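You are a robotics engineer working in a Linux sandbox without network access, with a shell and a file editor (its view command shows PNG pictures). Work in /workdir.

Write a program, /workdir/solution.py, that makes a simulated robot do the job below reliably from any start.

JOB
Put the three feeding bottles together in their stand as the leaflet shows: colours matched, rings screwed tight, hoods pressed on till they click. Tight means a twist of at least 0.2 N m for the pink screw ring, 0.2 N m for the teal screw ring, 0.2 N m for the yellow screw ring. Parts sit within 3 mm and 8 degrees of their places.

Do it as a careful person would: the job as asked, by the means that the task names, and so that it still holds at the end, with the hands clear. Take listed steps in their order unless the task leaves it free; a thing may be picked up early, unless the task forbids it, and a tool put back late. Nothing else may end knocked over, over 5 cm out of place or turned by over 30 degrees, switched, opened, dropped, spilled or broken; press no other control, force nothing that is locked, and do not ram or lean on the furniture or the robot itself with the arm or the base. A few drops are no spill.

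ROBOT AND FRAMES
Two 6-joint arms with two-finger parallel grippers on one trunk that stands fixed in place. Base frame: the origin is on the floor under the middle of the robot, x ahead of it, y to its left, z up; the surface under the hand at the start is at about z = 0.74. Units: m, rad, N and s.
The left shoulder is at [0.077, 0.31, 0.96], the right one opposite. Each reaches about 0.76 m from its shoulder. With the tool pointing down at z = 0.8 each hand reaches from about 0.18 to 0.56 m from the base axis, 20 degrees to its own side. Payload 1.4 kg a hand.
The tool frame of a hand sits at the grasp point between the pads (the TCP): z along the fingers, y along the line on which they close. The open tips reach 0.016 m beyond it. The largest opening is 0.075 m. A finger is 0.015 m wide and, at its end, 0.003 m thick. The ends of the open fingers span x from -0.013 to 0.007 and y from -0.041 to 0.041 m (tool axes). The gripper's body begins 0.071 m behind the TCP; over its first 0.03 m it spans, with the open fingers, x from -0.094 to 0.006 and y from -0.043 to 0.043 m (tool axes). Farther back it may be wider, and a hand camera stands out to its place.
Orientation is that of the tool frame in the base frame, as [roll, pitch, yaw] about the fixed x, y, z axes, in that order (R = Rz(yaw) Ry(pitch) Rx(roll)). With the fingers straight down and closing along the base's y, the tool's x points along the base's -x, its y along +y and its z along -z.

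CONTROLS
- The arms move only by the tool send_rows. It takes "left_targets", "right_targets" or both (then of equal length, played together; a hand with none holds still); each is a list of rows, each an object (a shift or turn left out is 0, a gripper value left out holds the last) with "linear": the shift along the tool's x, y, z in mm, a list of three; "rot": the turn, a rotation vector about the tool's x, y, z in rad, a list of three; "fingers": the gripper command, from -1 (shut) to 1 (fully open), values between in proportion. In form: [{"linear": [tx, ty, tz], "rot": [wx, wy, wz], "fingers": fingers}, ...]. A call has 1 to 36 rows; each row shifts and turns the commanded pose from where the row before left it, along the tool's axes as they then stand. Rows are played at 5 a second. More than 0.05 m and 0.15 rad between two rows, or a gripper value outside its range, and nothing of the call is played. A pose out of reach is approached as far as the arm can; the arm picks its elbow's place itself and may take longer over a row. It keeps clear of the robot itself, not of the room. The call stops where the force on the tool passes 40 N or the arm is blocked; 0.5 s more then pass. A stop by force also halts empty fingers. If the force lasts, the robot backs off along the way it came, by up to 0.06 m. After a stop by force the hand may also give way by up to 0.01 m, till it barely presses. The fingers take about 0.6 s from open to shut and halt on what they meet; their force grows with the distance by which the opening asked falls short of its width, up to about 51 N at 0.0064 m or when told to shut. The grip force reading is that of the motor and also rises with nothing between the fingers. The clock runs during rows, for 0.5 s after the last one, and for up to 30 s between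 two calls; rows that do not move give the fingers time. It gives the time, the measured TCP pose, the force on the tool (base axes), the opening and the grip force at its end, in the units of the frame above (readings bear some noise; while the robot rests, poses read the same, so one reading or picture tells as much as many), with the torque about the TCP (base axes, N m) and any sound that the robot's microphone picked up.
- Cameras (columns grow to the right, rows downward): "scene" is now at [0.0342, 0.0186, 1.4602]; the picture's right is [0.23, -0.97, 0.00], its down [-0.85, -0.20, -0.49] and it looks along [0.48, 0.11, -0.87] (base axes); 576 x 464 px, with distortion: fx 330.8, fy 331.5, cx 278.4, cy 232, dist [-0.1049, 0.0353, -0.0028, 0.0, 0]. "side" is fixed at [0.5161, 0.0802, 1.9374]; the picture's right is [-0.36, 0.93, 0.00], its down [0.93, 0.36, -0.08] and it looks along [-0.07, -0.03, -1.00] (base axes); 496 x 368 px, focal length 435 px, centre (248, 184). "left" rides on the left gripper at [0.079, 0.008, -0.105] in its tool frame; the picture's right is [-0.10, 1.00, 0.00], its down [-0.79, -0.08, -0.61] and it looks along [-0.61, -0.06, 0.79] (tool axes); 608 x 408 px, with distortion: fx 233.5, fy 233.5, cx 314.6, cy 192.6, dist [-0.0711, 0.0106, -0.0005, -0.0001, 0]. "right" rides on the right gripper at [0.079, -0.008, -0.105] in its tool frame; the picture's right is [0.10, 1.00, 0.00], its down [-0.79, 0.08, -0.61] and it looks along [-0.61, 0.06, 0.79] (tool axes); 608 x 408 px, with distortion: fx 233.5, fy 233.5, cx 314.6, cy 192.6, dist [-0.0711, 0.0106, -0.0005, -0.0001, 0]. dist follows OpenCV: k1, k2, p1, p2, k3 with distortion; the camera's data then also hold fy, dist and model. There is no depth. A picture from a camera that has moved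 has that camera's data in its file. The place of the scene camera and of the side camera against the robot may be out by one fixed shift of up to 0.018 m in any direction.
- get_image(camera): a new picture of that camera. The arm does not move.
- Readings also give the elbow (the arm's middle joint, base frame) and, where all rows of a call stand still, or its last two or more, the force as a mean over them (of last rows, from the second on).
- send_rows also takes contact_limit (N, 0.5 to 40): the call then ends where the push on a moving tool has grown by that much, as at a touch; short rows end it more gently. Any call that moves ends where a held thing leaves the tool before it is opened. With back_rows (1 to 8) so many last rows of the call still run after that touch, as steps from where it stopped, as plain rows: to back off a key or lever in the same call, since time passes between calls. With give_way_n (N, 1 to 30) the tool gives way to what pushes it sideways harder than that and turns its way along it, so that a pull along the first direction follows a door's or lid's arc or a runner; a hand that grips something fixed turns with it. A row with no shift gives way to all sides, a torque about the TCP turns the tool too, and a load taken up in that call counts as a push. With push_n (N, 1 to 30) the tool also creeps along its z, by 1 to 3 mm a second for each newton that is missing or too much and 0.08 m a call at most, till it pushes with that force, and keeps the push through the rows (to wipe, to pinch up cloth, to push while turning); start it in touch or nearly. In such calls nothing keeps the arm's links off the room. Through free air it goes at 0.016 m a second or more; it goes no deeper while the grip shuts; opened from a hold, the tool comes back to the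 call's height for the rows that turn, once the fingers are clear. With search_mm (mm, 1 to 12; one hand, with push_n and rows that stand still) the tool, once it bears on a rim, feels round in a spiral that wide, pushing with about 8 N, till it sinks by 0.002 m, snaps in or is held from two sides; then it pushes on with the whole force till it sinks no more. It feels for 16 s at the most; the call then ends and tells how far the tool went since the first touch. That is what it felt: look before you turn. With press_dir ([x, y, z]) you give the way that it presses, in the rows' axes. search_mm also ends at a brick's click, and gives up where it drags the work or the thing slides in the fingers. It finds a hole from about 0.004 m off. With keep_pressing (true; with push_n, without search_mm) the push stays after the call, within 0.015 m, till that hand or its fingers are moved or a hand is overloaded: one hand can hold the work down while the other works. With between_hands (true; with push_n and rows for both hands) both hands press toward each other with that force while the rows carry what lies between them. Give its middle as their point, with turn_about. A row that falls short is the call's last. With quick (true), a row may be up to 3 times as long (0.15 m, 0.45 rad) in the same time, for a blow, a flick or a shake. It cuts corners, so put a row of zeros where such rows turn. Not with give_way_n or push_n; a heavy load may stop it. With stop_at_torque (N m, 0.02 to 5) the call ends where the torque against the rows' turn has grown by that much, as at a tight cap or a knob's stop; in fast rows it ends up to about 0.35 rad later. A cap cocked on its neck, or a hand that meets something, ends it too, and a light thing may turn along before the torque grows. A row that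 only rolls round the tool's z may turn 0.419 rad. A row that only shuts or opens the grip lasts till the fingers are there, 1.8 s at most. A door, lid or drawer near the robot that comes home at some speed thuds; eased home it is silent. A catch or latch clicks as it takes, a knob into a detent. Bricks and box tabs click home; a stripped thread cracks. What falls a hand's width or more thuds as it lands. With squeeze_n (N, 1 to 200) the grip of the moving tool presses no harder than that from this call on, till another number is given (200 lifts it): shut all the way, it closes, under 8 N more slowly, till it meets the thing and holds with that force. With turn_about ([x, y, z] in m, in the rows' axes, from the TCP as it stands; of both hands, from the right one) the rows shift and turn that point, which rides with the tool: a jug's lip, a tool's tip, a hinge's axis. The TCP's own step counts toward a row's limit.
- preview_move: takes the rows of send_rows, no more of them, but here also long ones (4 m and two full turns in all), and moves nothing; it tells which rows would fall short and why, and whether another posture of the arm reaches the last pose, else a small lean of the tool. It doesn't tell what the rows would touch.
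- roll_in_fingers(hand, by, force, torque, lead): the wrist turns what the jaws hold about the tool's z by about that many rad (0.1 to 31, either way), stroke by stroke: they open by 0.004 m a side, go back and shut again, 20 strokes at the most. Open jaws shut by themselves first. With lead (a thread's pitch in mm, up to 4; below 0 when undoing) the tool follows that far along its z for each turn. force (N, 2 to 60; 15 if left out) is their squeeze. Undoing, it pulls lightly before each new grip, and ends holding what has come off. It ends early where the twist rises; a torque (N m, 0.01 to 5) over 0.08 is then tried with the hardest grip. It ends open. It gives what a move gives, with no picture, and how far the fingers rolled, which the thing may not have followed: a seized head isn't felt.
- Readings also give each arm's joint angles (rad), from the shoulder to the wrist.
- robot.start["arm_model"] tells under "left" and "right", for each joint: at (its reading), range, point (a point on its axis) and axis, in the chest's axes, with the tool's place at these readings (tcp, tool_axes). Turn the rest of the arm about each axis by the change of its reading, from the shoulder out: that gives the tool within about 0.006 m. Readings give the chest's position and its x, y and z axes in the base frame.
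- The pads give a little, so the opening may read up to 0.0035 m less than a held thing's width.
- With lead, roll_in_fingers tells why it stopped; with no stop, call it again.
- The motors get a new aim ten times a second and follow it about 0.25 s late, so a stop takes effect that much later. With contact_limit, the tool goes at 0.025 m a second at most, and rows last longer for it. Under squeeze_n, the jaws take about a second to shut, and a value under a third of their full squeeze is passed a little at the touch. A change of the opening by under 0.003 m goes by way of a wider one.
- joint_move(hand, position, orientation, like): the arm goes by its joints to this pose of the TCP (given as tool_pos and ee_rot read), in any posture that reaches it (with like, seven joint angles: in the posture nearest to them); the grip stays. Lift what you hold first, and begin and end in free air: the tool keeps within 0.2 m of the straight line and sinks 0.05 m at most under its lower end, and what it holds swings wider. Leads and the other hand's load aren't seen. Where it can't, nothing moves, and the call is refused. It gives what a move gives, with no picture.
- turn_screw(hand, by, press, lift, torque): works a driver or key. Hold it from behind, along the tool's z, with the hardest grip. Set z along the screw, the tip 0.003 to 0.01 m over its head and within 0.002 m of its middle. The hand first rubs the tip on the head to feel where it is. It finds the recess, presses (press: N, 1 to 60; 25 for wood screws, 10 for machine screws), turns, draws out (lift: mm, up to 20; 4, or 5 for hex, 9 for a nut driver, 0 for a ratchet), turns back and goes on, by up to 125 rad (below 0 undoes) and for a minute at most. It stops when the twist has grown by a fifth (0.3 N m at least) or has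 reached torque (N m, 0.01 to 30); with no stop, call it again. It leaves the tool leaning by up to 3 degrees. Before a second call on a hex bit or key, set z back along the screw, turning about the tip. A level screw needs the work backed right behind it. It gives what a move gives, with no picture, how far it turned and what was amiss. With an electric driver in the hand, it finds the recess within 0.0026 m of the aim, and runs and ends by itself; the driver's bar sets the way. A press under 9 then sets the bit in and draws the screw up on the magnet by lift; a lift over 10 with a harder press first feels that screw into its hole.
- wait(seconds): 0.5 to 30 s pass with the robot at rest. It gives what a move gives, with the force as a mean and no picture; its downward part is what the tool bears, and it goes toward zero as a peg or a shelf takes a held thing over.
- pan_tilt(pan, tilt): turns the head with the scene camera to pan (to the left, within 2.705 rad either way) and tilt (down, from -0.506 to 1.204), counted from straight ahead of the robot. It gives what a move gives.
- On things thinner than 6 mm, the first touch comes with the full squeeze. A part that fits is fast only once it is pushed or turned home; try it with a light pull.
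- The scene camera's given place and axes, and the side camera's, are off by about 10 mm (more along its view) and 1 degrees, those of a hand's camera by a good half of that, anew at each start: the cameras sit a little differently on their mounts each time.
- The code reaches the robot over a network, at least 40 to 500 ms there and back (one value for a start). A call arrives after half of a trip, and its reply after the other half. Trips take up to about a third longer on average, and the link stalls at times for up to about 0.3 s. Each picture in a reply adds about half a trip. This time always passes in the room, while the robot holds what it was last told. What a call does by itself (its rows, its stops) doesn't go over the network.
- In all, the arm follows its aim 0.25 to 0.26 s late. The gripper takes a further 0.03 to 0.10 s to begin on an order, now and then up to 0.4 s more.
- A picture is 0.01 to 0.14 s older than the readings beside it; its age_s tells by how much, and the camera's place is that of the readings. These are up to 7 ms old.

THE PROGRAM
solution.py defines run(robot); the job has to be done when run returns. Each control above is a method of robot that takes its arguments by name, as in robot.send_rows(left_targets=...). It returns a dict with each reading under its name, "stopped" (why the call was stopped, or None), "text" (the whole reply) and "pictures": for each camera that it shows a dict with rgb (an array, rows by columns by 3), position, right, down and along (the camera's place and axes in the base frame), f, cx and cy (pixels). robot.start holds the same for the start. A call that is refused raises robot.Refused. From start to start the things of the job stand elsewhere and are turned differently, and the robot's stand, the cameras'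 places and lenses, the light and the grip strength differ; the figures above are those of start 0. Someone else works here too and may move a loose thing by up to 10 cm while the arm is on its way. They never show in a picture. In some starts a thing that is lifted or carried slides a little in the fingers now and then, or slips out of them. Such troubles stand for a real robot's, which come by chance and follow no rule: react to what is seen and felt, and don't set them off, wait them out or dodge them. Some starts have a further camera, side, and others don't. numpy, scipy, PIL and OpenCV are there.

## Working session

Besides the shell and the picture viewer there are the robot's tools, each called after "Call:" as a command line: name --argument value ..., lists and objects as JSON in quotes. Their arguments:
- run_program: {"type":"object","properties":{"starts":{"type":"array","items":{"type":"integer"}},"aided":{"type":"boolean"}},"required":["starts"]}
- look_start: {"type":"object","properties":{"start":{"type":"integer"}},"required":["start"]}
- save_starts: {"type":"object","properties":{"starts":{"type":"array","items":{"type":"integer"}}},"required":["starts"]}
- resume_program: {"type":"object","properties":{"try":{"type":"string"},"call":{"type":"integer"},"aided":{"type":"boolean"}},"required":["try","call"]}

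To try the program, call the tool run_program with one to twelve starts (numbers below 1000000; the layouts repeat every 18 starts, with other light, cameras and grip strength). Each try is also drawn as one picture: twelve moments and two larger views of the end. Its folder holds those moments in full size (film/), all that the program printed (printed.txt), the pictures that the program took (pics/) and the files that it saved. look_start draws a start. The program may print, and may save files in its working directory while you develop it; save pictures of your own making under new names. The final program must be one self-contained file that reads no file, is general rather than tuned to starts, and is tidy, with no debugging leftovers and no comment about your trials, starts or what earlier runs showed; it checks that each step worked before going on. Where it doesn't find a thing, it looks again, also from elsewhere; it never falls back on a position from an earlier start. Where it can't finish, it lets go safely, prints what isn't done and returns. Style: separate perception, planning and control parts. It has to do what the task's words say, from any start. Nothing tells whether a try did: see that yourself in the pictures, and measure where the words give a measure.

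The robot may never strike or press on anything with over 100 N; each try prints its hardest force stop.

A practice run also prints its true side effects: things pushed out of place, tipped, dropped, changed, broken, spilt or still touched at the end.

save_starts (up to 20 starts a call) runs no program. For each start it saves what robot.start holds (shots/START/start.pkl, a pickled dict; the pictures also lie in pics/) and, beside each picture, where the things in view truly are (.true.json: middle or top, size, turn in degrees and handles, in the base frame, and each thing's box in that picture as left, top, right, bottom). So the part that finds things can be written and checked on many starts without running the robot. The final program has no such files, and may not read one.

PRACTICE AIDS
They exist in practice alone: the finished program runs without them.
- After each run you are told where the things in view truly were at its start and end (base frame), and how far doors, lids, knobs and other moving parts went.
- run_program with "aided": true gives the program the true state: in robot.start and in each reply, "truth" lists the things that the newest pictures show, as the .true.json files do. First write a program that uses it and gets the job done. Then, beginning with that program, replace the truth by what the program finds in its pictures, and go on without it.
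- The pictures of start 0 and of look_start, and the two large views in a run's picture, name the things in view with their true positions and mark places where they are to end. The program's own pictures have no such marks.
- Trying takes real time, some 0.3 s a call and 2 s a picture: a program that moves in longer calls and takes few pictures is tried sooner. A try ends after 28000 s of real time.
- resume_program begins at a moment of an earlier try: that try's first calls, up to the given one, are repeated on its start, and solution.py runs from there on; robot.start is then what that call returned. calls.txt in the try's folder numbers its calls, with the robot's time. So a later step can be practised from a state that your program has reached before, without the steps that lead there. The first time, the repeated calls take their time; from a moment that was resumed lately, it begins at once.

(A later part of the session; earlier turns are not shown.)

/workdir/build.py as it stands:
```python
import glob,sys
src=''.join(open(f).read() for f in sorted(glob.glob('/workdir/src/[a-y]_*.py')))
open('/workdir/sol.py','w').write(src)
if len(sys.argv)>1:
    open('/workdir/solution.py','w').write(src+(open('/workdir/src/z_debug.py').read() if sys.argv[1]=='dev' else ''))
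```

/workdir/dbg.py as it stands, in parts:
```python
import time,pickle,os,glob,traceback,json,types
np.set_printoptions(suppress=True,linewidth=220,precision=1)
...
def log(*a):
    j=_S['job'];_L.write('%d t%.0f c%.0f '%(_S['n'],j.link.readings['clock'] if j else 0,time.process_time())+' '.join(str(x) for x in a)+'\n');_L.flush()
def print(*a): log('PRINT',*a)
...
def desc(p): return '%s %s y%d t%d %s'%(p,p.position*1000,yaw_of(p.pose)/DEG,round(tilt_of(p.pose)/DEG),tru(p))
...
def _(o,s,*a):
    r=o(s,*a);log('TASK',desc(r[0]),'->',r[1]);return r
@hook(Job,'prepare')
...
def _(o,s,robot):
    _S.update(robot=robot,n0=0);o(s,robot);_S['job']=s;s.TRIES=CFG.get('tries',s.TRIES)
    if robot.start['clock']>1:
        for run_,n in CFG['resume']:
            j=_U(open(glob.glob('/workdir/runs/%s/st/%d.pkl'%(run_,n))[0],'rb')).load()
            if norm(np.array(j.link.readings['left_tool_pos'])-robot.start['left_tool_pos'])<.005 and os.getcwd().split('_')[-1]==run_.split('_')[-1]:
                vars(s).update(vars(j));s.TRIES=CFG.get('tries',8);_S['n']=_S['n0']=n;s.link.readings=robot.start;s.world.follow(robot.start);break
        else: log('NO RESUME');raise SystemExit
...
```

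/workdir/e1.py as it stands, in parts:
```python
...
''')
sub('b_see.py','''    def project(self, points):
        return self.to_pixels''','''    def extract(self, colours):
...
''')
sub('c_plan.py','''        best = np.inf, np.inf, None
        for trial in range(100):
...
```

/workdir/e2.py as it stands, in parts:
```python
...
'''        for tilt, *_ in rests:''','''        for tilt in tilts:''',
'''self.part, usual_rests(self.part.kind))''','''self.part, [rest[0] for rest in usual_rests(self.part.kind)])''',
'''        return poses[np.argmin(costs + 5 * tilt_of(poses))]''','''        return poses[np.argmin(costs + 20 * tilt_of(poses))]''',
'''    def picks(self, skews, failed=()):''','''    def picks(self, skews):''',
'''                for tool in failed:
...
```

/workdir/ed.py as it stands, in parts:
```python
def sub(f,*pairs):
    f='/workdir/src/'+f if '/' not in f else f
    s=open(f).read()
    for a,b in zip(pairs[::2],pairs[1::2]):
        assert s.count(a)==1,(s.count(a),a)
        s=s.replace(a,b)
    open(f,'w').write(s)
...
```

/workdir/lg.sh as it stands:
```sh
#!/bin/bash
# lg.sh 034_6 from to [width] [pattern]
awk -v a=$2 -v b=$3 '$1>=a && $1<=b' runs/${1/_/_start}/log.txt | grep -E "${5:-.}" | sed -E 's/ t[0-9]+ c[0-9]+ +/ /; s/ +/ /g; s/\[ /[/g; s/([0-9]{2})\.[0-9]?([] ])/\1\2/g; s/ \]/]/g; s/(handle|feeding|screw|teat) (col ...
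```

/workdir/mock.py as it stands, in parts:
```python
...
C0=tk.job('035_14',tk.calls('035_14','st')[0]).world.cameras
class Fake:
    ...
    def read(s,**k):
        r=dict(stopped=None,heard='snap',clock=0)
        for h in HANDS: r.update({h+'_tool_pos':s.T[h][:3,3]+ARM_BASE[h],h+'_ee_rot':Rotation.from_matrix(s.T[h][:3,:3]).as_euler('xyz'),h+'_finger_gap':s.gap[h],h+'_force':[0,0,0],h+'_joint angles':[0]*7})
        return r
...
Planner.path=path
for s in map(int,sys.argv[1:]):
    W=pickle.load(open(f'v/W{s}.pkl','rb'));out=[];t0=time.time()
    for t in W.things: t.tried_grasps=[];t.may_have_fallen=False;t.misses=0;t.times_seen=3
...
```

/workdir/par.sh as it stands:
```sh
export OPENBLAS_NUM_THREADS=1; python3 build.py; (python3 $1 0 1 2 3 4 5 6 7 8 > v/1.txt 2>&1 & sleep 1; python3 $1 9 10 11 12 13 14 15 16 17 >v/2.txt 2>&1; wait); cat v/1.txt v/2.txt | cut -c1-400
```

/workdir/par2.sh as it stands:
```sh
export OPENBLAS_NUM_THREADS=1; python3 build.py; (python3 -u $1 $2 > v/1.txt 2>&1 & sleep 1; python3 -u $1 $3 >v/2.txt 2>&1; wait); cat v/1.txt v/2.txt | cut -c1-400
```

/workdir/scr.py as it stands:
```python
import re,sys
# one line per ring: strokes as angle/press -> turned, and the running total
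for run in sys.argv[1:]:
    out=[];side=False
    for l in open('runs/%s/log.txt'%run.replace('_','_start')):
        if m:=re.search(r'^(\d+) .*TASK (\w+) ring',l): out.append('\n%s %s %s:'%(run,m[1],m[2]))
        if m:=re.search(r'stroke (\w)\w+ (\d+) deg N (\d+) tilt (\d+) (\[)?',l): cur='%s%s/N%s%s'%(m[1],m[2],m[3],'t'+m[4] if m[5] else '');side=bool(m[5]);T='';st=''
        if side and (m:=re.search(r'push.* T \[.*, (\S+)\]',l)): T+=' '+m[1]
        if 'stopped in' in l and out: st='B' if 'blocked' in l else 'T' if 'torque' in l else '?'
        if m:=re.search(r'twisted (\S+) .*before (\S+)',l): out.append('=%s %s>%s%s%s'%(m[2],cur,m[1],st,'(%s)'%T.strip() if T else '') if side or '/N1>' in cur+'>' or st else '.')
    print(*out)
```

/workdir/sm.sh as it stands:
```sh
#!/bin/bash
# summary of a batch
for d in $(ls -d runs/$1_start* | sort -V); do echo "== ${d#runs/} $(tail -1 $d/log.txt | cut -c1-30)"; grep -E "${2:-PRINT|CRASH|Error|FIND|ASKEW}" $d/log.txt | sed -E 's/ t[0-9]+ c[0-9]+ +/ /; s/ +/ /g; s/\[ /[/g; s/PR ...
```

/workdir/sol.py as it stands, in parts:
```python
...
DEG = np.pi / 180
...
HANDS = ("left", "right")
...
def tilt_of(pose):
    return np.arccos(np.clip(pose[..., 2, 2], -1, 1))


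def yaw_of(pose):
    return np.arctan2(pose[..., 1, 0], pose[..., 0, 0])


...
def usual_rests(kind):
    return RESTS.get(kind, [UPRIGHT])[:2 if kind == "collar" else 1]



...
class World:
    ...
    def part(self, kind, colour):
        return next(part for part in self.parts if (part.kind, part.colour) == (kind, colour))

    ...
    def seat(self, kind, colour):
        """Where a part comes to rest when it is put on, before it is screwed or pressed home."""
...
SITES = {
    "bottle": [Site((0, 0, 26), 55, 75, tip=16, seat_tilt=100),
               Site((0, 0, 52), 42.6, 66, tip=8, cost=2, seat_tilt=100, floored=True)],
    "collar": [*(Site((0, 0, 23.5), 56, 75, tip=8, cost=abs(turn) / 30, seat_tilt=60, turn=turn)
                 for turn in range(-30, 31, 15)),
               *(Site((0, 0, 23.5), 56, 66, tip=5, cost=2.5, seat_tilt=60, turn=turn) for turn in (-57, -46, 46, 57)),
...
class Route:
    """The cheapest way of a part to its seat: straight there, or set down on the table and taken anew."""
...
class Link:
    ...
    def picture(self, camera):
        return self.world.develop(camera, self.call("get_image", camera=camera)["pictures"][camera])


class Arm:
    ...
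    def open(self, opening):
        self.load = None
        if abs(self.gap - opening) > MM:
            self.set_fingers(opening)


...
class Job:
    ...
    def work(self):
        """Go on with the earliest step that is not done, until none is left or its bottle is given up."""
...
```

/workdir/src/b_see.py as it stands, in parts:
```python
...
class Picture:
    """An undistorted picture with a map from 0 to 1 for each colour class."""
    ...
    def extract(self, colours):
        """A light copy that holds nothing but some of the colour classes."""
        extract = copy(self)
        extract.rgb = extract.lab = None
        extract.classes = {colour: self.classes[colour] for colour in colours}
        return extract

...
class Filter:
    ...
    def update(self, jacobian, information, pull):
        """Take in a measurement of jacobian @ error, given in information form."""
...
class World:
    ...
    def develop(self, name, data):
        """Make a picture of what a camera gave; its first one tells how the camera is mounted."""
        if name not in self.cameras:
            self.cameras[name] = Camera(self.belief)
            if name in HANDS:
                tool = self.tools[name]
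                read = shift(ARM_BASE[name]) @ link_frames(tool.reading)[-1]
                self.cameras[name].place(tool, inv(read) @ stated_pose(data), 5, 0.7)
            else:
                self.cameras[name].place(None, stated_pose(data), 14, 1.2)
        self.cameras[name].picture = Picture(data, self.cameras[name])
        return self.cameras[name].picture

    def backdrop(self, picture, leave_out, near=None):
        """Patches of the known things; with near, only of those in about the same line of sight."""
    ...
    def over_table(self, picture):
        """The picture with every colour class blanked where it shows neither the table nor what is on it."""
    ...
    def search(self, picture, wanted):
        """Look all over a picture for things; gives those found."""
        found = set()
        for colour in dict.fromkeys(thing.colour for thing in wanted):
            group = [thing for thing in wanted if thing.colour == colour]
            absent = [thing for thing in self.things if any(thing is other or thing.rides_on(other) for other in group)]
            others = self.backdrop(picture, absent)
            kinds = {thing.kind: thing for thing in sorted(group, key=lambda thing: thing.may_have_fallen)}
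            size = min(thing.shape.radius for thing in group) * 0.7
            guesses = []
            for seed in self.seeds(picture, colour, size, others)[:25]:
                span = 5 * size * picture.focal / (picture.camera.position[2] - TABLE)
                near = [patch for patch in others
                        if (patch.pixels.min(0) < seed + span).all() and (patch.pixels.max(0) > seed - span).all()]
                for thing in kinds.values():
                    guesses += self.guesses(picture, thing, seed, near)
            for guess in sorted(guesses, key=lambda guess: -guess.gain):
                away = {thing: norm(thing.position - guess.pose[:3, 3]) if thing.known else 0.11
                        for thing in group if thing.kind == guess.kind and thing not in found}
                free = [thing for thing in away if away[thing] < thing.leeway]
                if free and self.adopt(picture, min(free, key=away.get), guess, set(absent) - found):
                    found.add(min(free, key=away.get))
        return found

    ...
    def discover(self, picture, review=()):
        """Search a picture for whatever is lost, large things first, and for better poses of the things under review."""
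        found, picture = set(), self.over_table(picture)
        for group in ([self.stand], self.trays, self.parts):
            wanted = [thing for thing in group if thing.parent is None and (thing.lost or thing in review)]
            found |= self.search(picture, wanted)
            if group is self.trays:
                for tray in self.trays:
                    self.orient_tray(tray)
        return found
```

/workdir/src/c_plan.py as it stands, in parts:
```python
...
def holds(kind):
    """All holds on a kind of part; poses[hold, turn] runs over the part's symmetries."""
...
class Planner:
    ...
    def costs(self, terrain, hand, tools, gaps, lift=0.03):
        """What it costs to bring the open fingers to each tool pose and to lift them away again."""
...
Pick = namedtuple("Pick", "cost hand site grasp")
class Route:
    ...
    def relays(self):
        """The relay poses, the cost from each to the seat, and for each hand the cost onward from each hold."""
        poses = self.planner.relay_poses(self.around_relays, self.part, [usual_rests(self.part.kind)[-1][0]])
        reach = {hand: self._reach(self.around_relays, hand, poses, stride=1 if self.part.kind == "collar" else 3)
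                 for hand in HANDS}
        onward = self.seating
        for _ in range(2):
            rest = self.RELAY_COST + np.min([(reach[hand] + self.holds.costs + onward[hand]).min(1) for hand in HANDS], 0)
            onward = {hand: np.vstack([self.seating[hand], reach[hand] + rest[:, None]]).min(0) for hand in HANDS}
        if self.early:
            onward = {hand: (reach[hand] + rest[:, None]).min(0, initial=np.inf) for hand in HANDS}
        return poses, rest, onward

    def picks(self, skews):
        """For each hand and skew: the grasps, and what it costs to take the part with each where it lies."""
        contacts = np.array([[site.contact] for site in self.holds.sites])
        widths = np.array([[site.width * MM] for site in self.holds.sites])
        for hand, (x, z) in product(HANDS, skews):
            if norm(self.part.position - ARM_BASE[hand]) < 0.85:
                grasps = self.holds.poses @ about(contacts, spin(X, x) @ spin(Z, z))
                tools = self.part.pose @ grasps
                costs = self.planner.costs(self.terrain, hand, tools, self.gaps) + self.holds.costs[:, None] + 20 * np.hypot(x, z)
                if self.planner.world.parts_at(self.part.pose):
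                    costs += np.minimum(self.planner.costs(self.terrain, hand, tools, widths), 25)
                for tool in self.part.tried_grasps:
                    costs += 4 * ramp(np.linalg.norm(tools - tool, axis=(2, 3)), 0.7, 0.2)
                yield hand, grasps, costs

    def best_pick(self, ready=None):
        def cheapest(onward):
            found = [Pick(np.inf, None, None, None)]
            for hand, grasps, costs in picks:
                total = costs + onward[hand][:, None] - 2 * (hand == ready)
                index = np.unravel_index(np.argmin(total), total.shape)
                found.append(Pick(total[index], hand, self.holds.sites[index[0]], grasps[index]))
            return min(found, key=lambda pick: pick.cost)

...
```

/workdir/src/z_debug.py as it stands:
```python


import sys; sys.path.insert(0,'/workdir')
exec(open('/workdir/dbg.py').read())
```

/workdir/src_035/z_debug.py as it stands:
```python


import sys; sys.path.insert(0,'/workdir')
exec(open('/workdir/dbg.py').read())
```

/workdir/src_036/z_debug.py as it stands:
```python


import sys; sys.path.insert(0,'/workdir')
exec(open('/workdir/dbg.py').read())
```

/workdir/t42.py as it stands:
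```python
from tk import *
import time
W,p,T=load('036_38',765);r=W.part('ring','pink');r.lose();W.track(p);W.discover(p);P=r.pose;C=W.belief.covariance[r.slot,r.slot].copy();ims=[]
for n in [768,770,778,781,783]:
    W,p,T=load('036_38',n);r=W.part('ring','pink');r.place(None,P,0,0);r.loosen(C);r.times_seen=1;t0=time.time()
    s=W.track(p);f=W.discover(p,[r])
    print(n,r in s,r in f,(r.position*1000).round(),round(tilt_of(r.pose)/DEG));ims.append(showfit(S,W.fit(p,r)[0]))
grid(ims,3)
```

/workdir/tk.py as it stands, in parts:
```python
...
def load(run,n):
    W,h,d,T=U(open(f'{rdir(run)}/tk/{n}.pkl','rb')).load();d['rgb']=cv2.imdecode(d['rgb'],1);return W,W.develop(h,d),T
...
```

```bash
cd /workdir && cat t40.py; cat > t43.py <<'E'
import sys
L=sys.argv[1:];sys.argv=sys.argv[:1]
exec(open('mock.py').read().split('for s in map(int,sys.argv')[0])
o_b=Route.best_goal
def bg(r,h,site):
    g,f=o_b(r,h,site)
    if not f and r.part.kind=='collar':
        P,rest,on=r.relays;print('relay',h,(g[:3,3]*1000).round(),round(yaw_of(g)/DEG),round(tilt_of(g)/DEG),'rest',rest.round(1),'early',r.early,'seating',{h:np.isfinite(r.seating[h]).sum() for h in HANDS},(r.seat[:3,3]*1000).round())
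    return g,f
Route.best_goal=bg
o_k=Route.best_pick
def bp(r,*a):
    k=o_k(r,*a)
    if r.part.kind=='collar': print(' pick',r.part,(r.part.position*1000).round(),round(yaw_of(r.part.pose)/DEG),round(tilt_of(r.part.pose)/DEG),k.hand,'%.1f'%k.cost,k.site and SITES['collar'].index(k.site))
    return k
Route.best_pick=bp
o_pr=Job.prepare
def pr(s,k,c):
    if k=='straw': raise SystemExit
    o_pr(s,k,c)
Job.prepare=pr
for s in map(int,L):
    W=pickle.load(open(f'v/W{s}.pkl','rb'));out=[];t0=time.time()
    for t in W.things: t.tried_grasps=[];t.may_have_fallen=False;t.misses=0;t.times_seen=3
    for h in C0: W.cameras[h].picture=C0[h].picture
    S.World=lambda:W;J=Job(Fake());S.World=World;J.planner.random=np.random.default_rng();J.TRIES=1
    try: J.work()
    except SystemExit: pass
    print(s,''.join(out))
E
bash par2.sh t43.py 7 8 | uniq
```

```text
import build,sol as S,time,sys,pickle
from dv import *
from sol import *
Thing.tried_grasps=()
rng=np.random.default_rng(0)
for s in map(int,sys.argv[1:]):
    W=pickle.load(open(f'v/W{s}.pkl','rb'));P=Planner(W);t0=time.time();out=[]
    for h in HANDS: W.tools[h].follow(PARKED[h])
    for p in W.parts[:3]: p.place(W.stand,inv(W.stand.pose)@W.well(p.colour),1,1)
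    for p in W.parts[3:6]:
        if not p.known: continue
        r='';B=W.part('bottle',p.colour);loc=shift(SEATS['collar']*Z);old=p.local;t=tilt_of(old)>.5
        for k in range(4):
            R=Route(P,p,B.pose@loc);h=R.best_pick()
            if h.cost==np.inf: r+='INF';break
            T=p.pose@h.grasp;p.local=h.site.squared(inv(h.grasp));r+='~'*int(np.linalg.norm(p.local-inv(h.grasp))/.2);L=p.local
            try: p.local,done=R.best_goal(h.hand,h.site)
            except Trouble: r+='TR';break
            r+=('%.0f:'%h.cost if k==0 else '')+'%s(%d)'%(h.hand[0].upper(),SITES[p.kind].index(h.site))
            if done: r+='t%d'%(180-tilt_of(L)/DEG);break
        p.local=old;out+=['T'*int(t)+r] if t or len(r)>10 else []
    print(s,'%.0fs'%(time.time()-t0),*out)
 pick pink collar [495. 588. 762.] 129 51 left 11.2 11
 pick teal collar [342. 204. 767.] 59 0 right 2.0 1
 pick yellow collar [716. 493. 768.] 39 0 None inf None
 pick pink collar [495. 588. 762.] 129 51 left 11.2 11
 pick teal collar [342. 204. 767.] 59 0 left 2.5 4
 pick yellow collar [716. 493. 768.] 39 0 None inf None
 pick teal collar [342. 204. 767.] 59 0 left 2.5 4
 pick teal collar [342. 204. 767.] 59 0 left 0.5 4
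 pick pink collar [495. 588. 762.] 129 51 left 11.2 11
 pick yellow collar [716. 493. 768.] 39 0 None inf None
 pick pink collar [495. 588. 762.] 129 51 left 11.2 11
 pick pink collar [495. 588. 762.] 129 51 left 9.2 11
 pick yellow collar [716. 493. 768.] 39 0 None inf None
7 |bo L[room 10 6 26] L L|co L L(11)  <The collar of the yellow bottle: no way to take the yellow collar> 
 pick pink collar [652. 566. 769.] 39 2 left 4.7 3
 pick teal collar [797. 439. 768.] 157 0 left 18.7 10
 pick yellow collar [539. 506. 775.] 90 1 left 4.0 3
 pick pink collar [652. 566. 769.] 39 2 left 4.7 3
 pick teal collar [797. 439. 768.] 157 0 left 20.8 10
 pick yellow collar [539. 506. 775.] 90 1 left 4.0 3
 pick yellow collar [539. 506. 775.] 90 1 left 2.0 3
 pick pink collar [652. 566. 769.] 39 2 left 3.2 3
 pick teal collar [797. 439. 768.] 157 0 left 20.8 10
 pick pink collar [652. 566. 769.] 39 2 left 3.2 3
 pick pink collar [652. 566. 769.] 39 2 left 1.2 3
 pick teal collar [797. 439. 768.] 157 0 None inf None
8 L|bo L L[room 10 6 24] L|co L L  <The collar of the teal bottle: no way to take the teal collar> 
```

```bash
cd /workdir && python3 - <<'E'
from ed import *
sub('c_plan.py','''[usual_rests(self.part.kind)[-1][0]])
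''','''[rest[0] for rest in usual_rests(self.part.kind)])
        shaky = (self.part.kind == "collar") & (tilt_of(poses) < 0.5)
''','''            rest = self.RELAY_COST + np.min([(reach[hand] + self.holds.costs + onward[hand]).min(1) for hand in HANDS], 0)
''','''            rest = np.min([(reach[hand] + self.holds.costs + onward[hand]).min(1) for hand in HANDS], 0)
            rest += self.RELAY_COST * (1 + 2 * shaky)
''')
E
bash par2.sh t43.py 7 8 | uniq | tail -22; bash par.sh t40.py
```

```text
 pick yellow collar [716. 493. 768.] 39 0 left 15.9 2
relay left [442. 103. 767.] -45 0 rest [17.1 17.  17.1 16.5 16.4 16.5 16.4 16.5 16.7 16.7 16.7 16.7 15.3 10.2 12.  10.2 10.4 15.1 15.  14.9 14.8  9.9 11.8 11.8 10.  10.3 10.  21.3 21.4 17.5 21.8 23.3 23.2 11.8 11.2 21.9] early False seating {'left': np.int64(13), 'right': np.int64(25)} [578.  10. 825.]
 pick yellow collar [442. 103. 767.] -45 0 left 1.7 4
 pick yellow collar [442. 103. 767.] -45 0 left -0.3 4
7 |bo L[room 10 6 26] L L|co L L(11) LL
 pick pink collar [652. 566. 769.] 39 2 left 4.7 3
 pick teal collar [797. 439. 768.] 157 0 left 18.7 10
 pick yellow collar [539. 506. 775.] 90 1 left 4.0 3
 pick pink collar [652. 566. 769.] 39 2 left 4.7 3
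 pick teal collar [797. 439. 768.] 157 0 left 20.8 10
 pick yellow collar [539. 506. 775.] 90 1 left 4.0 3
 pick yellow collar [539. 506. 775.] 90 1 left 2.0 3
 pick pink collar [652. 566. 769.] 39 2 left 3.2 3
 pick teal collar [797. 439. 768.] 157 0 left 20.8 10
 pick pink collar [652. 566. 769.] 39 2 left 3.2 3
 pick pink collar [652. 566. 769.] 39 2 left 1.2 3
 pick teal collar [797. 439. 768.] 157 0 left 33.4 10
 pick teal collar [797. 439. 768.] 157 0 left 31.4 10
relay left [418. 235. 767.] 180 0 rest [16.  16.9 16.3 16.3 17.  16.2 16.2 17.5 18.1 16.  17.9 18.9 10.3 10.7 25.3 15.4 11.7 23.6 21.3 21.7 15.8 21.4 22.   9.9 21.2 21.3 10.3 22.6 21.9 23.1 23.7 19.1 10.1 25.7] early False seating {'left': np.int64(56), 'right': np.int64(7)} [560. 136. 825.]
 pick teal collar [418. 235. 767.] 180 0 left 1.0 3
 pick teal collar [418. 235. 767.] 180 0 left -1.0 3
8 L|bo L L L|co L L L(10)L
0 2s
1 2s T22:L(24)L(8)t42
2 2s T23:L(42)L(8)t48
3 0s T10:L(5)t42
4 3s T18:L(25)L(5)t36 T12:L(11)t72
5 0s
6 0s
7 2s T11:L(11)t72 18:L(2)L(4)t42
8 0s ~~~21:L(10)t50
9 1s
10 0s
11 0s
12 0s T5:L(5)t17 T10:L(11)t72
13 0s
14 0s
15 0s
16 0s
17 1s T17:L(30)L(8)t36
```

```bash
cd /workdir && python3 build.py dev
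```

```text
(no output)
```

Call:
resume_program --try "036_start38" --call 762 --aided true

```text
start 38: the program ran to its end; ended at 2769 s after 180 calls; force stops 0; side effects: none; picture: runs/037_start38/film.png
truly, at the start (base frame, m): white bottle stand middle [0.455, 0.175, 0.754], turned -90.0 degrees; pink feeding bottle middle [0.344, 0.342, 0.802], turned -120.0 degrees; pink handle collar middle [0.556, 0.576, 0.761], turned -30.0 degrees; vent straw middle [0.652, -0.256, 0.753], turned -81.0 degrees; teat middle [0.615, -0.083, 0.76], turned 118.0 degrees; teal feeding bottle middle [0.558, 0.34, 0.802], turned 163.0 degrees; teal handle collar middle [0.285, 0.495, 0.769], turned -126.0 degrees; vent straw middle [0.518, -0.059, 0.755], turned -177.0 degrees; teat middle [0.351, -0.198, 0.764], turned -62.0 degrees; yellow feeding bottle middle [0.299, 0.187, 0.802], turned -63.0 degrees; yellow handle collar middle [0.43, 0.557, 0.775], turned -90.0 degrees; vent straw middle [0.372, -0.113, 0.757], turned 98.0 degrees; teat middle [0.457, -0.129, 0.764], turned -74.0 degrees; pink screw ring middle [0.476, -0.401, 0.75], turned 91.0 degrees; pink teat hood middle [0.307, 0.031, 0.766], turned 10.0 degrees; teal screw ring middle [0.312, -0.085, 0.754], turned -90.0 degrees
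truly, at the end (base frame, m): white bottle stand middle [0.455, 0.175, 0.754], turned -90.0 degrees; pink feeding bottle middle [0.459, 0.3, 0.808], turned -127.0 degrees; pink handle collar middle [0.459, 0.3, 0.825], turned -90.0 degrees; vent straw middle [0.458, 0.049, 0.841], turned -176.0 degrees; teat middle [0.458, 0.049, 0.892], turned 146.0 degrees; teal feeding bottle middle [0.458, 0.175, 0.808], turned 143.0 degrees; teal handle collar middle [0.457, 0.175, 0.825], turned 90.0 degrees; vent straw middle [0.459, 0.3, 0.841], turned 19.0 degrees; teat middle [0.458, 0.175, 0.892], turned -56.0 degrees; yellow feeding bottle middle [0.458, 0.05, 0.808], turned -70.0 degrees; yellow handle collar middle [0.458, 0.05, 0.825], turned 91.0 degrees; vent straw middle [0.458, 0.175, 0.841], turned 176.0 degrees; teat middle [0.459, 0.3, 0.892], turned -6.0 degrees; pink screw ring middle [0.459, 0.3, 0.867], turned 167.0 degrees; pink teat hood middle [0.459, 0.3, 0.898], turned -139.0 degrees; teal screw ring middle [0.458, 0.175, 0.867], turned 117.0 degrees
```

```bash
cd /workdir; ./lg.sh 037_38 762 800 170; ./sm.sh 037; python3 scr.py 037_38
```

```text
762 FIND ['pink ring']
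765 look scene 14 d bad white_teat(0.9 0.62 0.4 0)
765 found ring [464 298 877] y0 t7 true [460 297 880] y-85 t17
768 look right 13 d [-0.6 0.1 -0.5] bad
768 TASK ring [463 296 880] y0 t8 true [460 297 880] y-85 t17 -> pink
771 look left 6 d [-0.2 -0.4 0.1] bad white_teat(0.7 0.55 0.8 1)
774 look left 10 d [0.3 0. -0.2] bad
774 pick left ring [463 298 879] y0 t17 true [460 297 880] y-85 t17 site 0 cost 4.5 tilt 2 incl -1 [-5. 35 -9. 67 -2. 70]
775 settle 1 [-0.2 -0.1 0.] F [0.1 -0.1 0.7] 
776 settle 1 [0.3 -0.3 0.3] F [-0.1 -0.2 0.4] 
777 grip 0.0555 [-0.1 -0.1 -1.1]
778 glide [0.5 -0.3 2.] F [0.1 -0.2 0.3] ring [466 298 941] y-55 t16 true [462 297 943] y-85 t16 gap 0.0555
779 look left 10 d [0. -0.3 0.2] bad HELD [-0.8 0.1 10] [-18 0.1 -54]
781 look left 15 d [0.2 0.4 -0.] bad HELD [-0.8 0.1 10] [-18 0.3 -54]
781 put [462 300 873] tilt 18 bottle [462 300 808] y0 t0 true [459 300 808] y-128 t0
783 look left 15 d [-0.3 -0.2 -0.1] bad HELD [-0.7 0.1 10] [-18 0.2 -54]
785 settle 2 [-0. -0.2 1.4] F [-0.2 -0.9 1.4] ring [462 300 891] y15 t0 true [458 299 892] y-14 t1
786 glide [0.2 -0. 0.4] F [0. -1. 1.7] ring [462 300 873] y15 t0 true [458 299 873] y-13 t0 gap 0.0555
788 put done ring [462 300 873] y15 t0 true [459 299 873] y-13 t0
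790 look left 11 d [0.3 -0.4 0.2] bad
790 seat True 0.93 ring [462 300 873] y15 t0 true [459 299 873] y-13 t0
791 look left 10 d [-0. -0.1 0.1] bad
791 handles 0.3 true [459 299 825] y-90 t0
794 look left 7 d [-0.6 0.4 0.4] bad
796 settle 2 [0. -0. 0.1] F [0.3 1. 0.5] 
797 grip 0.0551 [-0.2 0.1 0.4]
797 stroke left 194 deg N 16 tilt 0 true [458 299 873] y-13 t0 true [458 299 808] y-128 t0
798 push [0. 0. -16 0. 0. 0.] [-0.3 1.1 -2.4] F [-0.4 0.5 15] T [-0.02, 0.03, -0.05] 0.0551
799 push [0. 0. -16 0. 0. 0.] [-0.3 -0.6 -2.6] F [0.1 0.1 15] T [-0.02, 0.02, 0.07] 0.0551
800 push [-0. -0. -0. 0. 0. 0.] [-0.2 0.4 -0.5] F [0.6 -0.2 1.3] T [-0.01, -0.01, 0.0] 0.0551
== 037_start38 942 t2769 c34 END
762 FIND ['pink ring']
942 All three bottles are put together.

037_38 768 pink: . . . =496 l45/N27t0>42(0.01 0.3 -0.01) =534 l18/N27t0>12T(0.01 -0.03 -0.03) =540 l15/N1>-16
```

View /workdir/runs/037_start38/film.png

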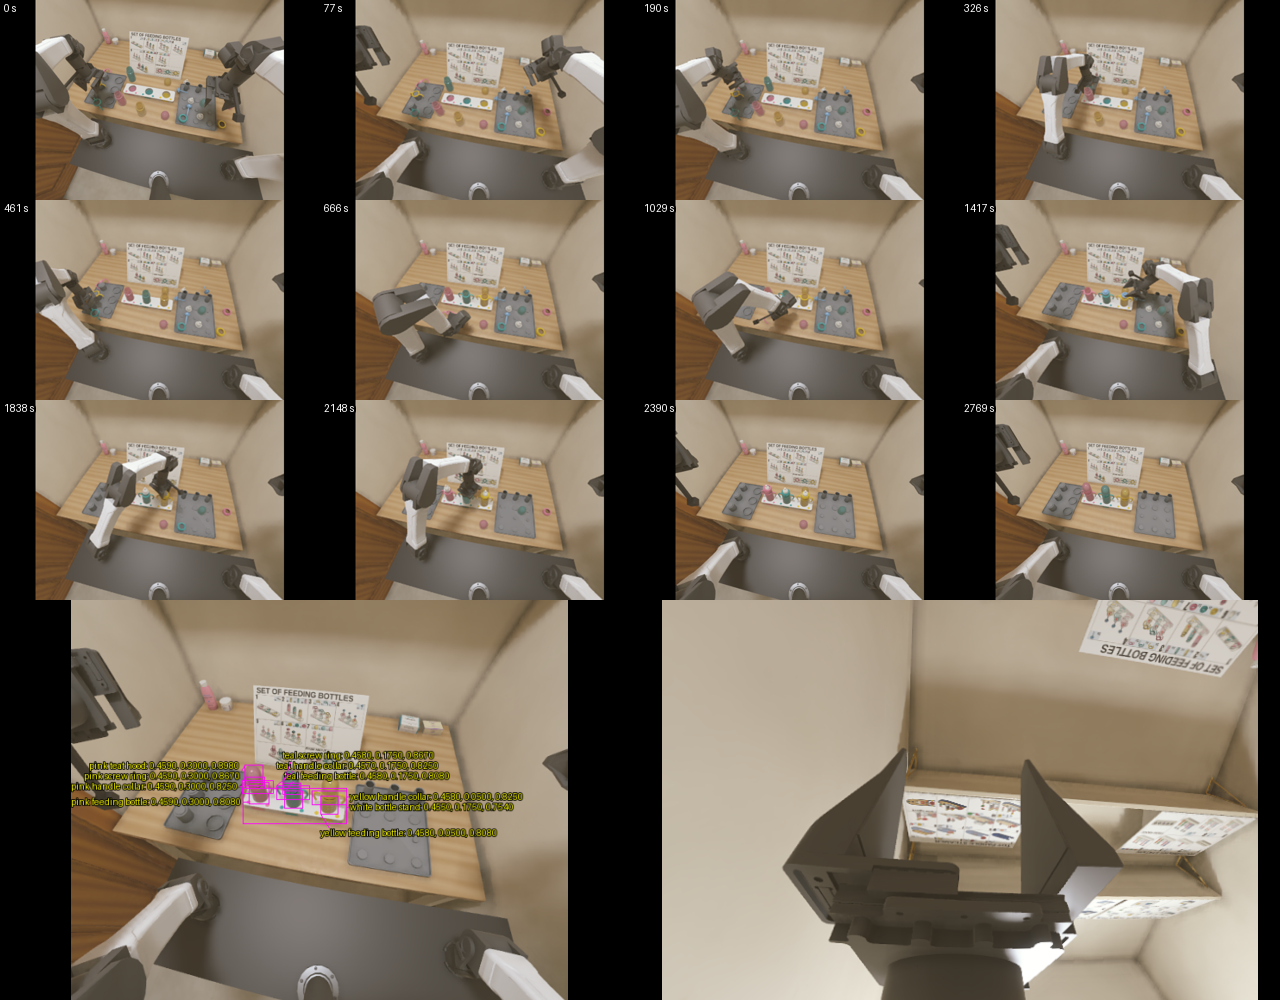

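```bash
cd /workdir && python3 - <<'E'
from ed import *
sub('b_see.py','''        self.cameras[name].picture = Picture(data, self.cameras[name])
        return self.cameras[name].picture
''','''        picture = Picture(data, self.cameras[name])
        self.cameras[name].picture = picture.extract(())
        return picture
''','''        found, picture = set(), self.over_table(picture)
        for group in ([self.stand], self.trays, self.parts):
            wanted = [thing for thing in group if thing.parent is None and (thing.lost or thing in review)]
            found |= self.search(picture, wanted)
''','''        found = set()
        for group in ([self.stand], self.trays, self.parts):
            wanted = [thing for thing in group if thing.parent is None and (thing.lost or thing in review)]
            if wanted:
                found |= self.search(self.over_table(picture), wanted)
''')
sub('c_plan.py','''"""For each hand and skew: the grasps, and what it costs to take the part with each where it lies."""''',
'''"""For each hand and skew: the best grasp of each hold on the part where it lies, and its cost."""''',
'''                yield hand, grasps, costs
''','''                yield hand, grasps[np.arange(len(grasps)), costs.argmin(1)], costs.min(1)
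''','''                total = costs + onward[hand][:, None] - 2 * (hand == ready)
                index = np.unravel_index(np.argmin(total), total.shape)
                found.append(Pick(total[index], hand, self.holds.sites[index[0]], grasps[index]))
''','''                total = costs + onward[hand] - 2 * (hand == ready)
                found.append(Pick(total.min(), hand, self.holds.sites[total.argmin()], grasps[total.argmin()]))
''')
sub('/workdir/dbg.py',"r=o(s,*a);log('TASK',desc(r[0]),'->',r[1]);return r","r=o(s,*a);log('TASK',desc(r[0]),'->',r[1],'MB',resource.getrusage(0).ru_maxrss//1024);return r",
"import time,pickle","import resource,time,pickle",
"    _S.update(robot=robot,n0=0);","    log('ENV',{k:v for k,v in os.environ.items() if 'THREAD' in k},cv2.getNumThreads());cv2.setNumThreads(1);_S.update(robot=robot,n0=0);")
E
python3 build.py dev; python3 t44.py | tail -1; python3 t42.py; bash par2.sh t40.py "1 4" "8 17"; echo '{"tries":5,"calls":1400}' > cfg.json
```

```text
yellow hood (126, 180)
768 True False [464. 298. 880.] 6
770 True False [464. 298. 880.] 15
778 False False [465. 299. 877.] 6
781 True False [463. 298. 880.] 14
783 True False [464. 298. 880.] 16
1 2s T22:L(24)L(8)t42
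4 2s T18:L(25)L(5)t36 T12:L(11)t72
8 1s ~~~21:L(10)t50
17 1s T17:L(30)L(8)t36
```

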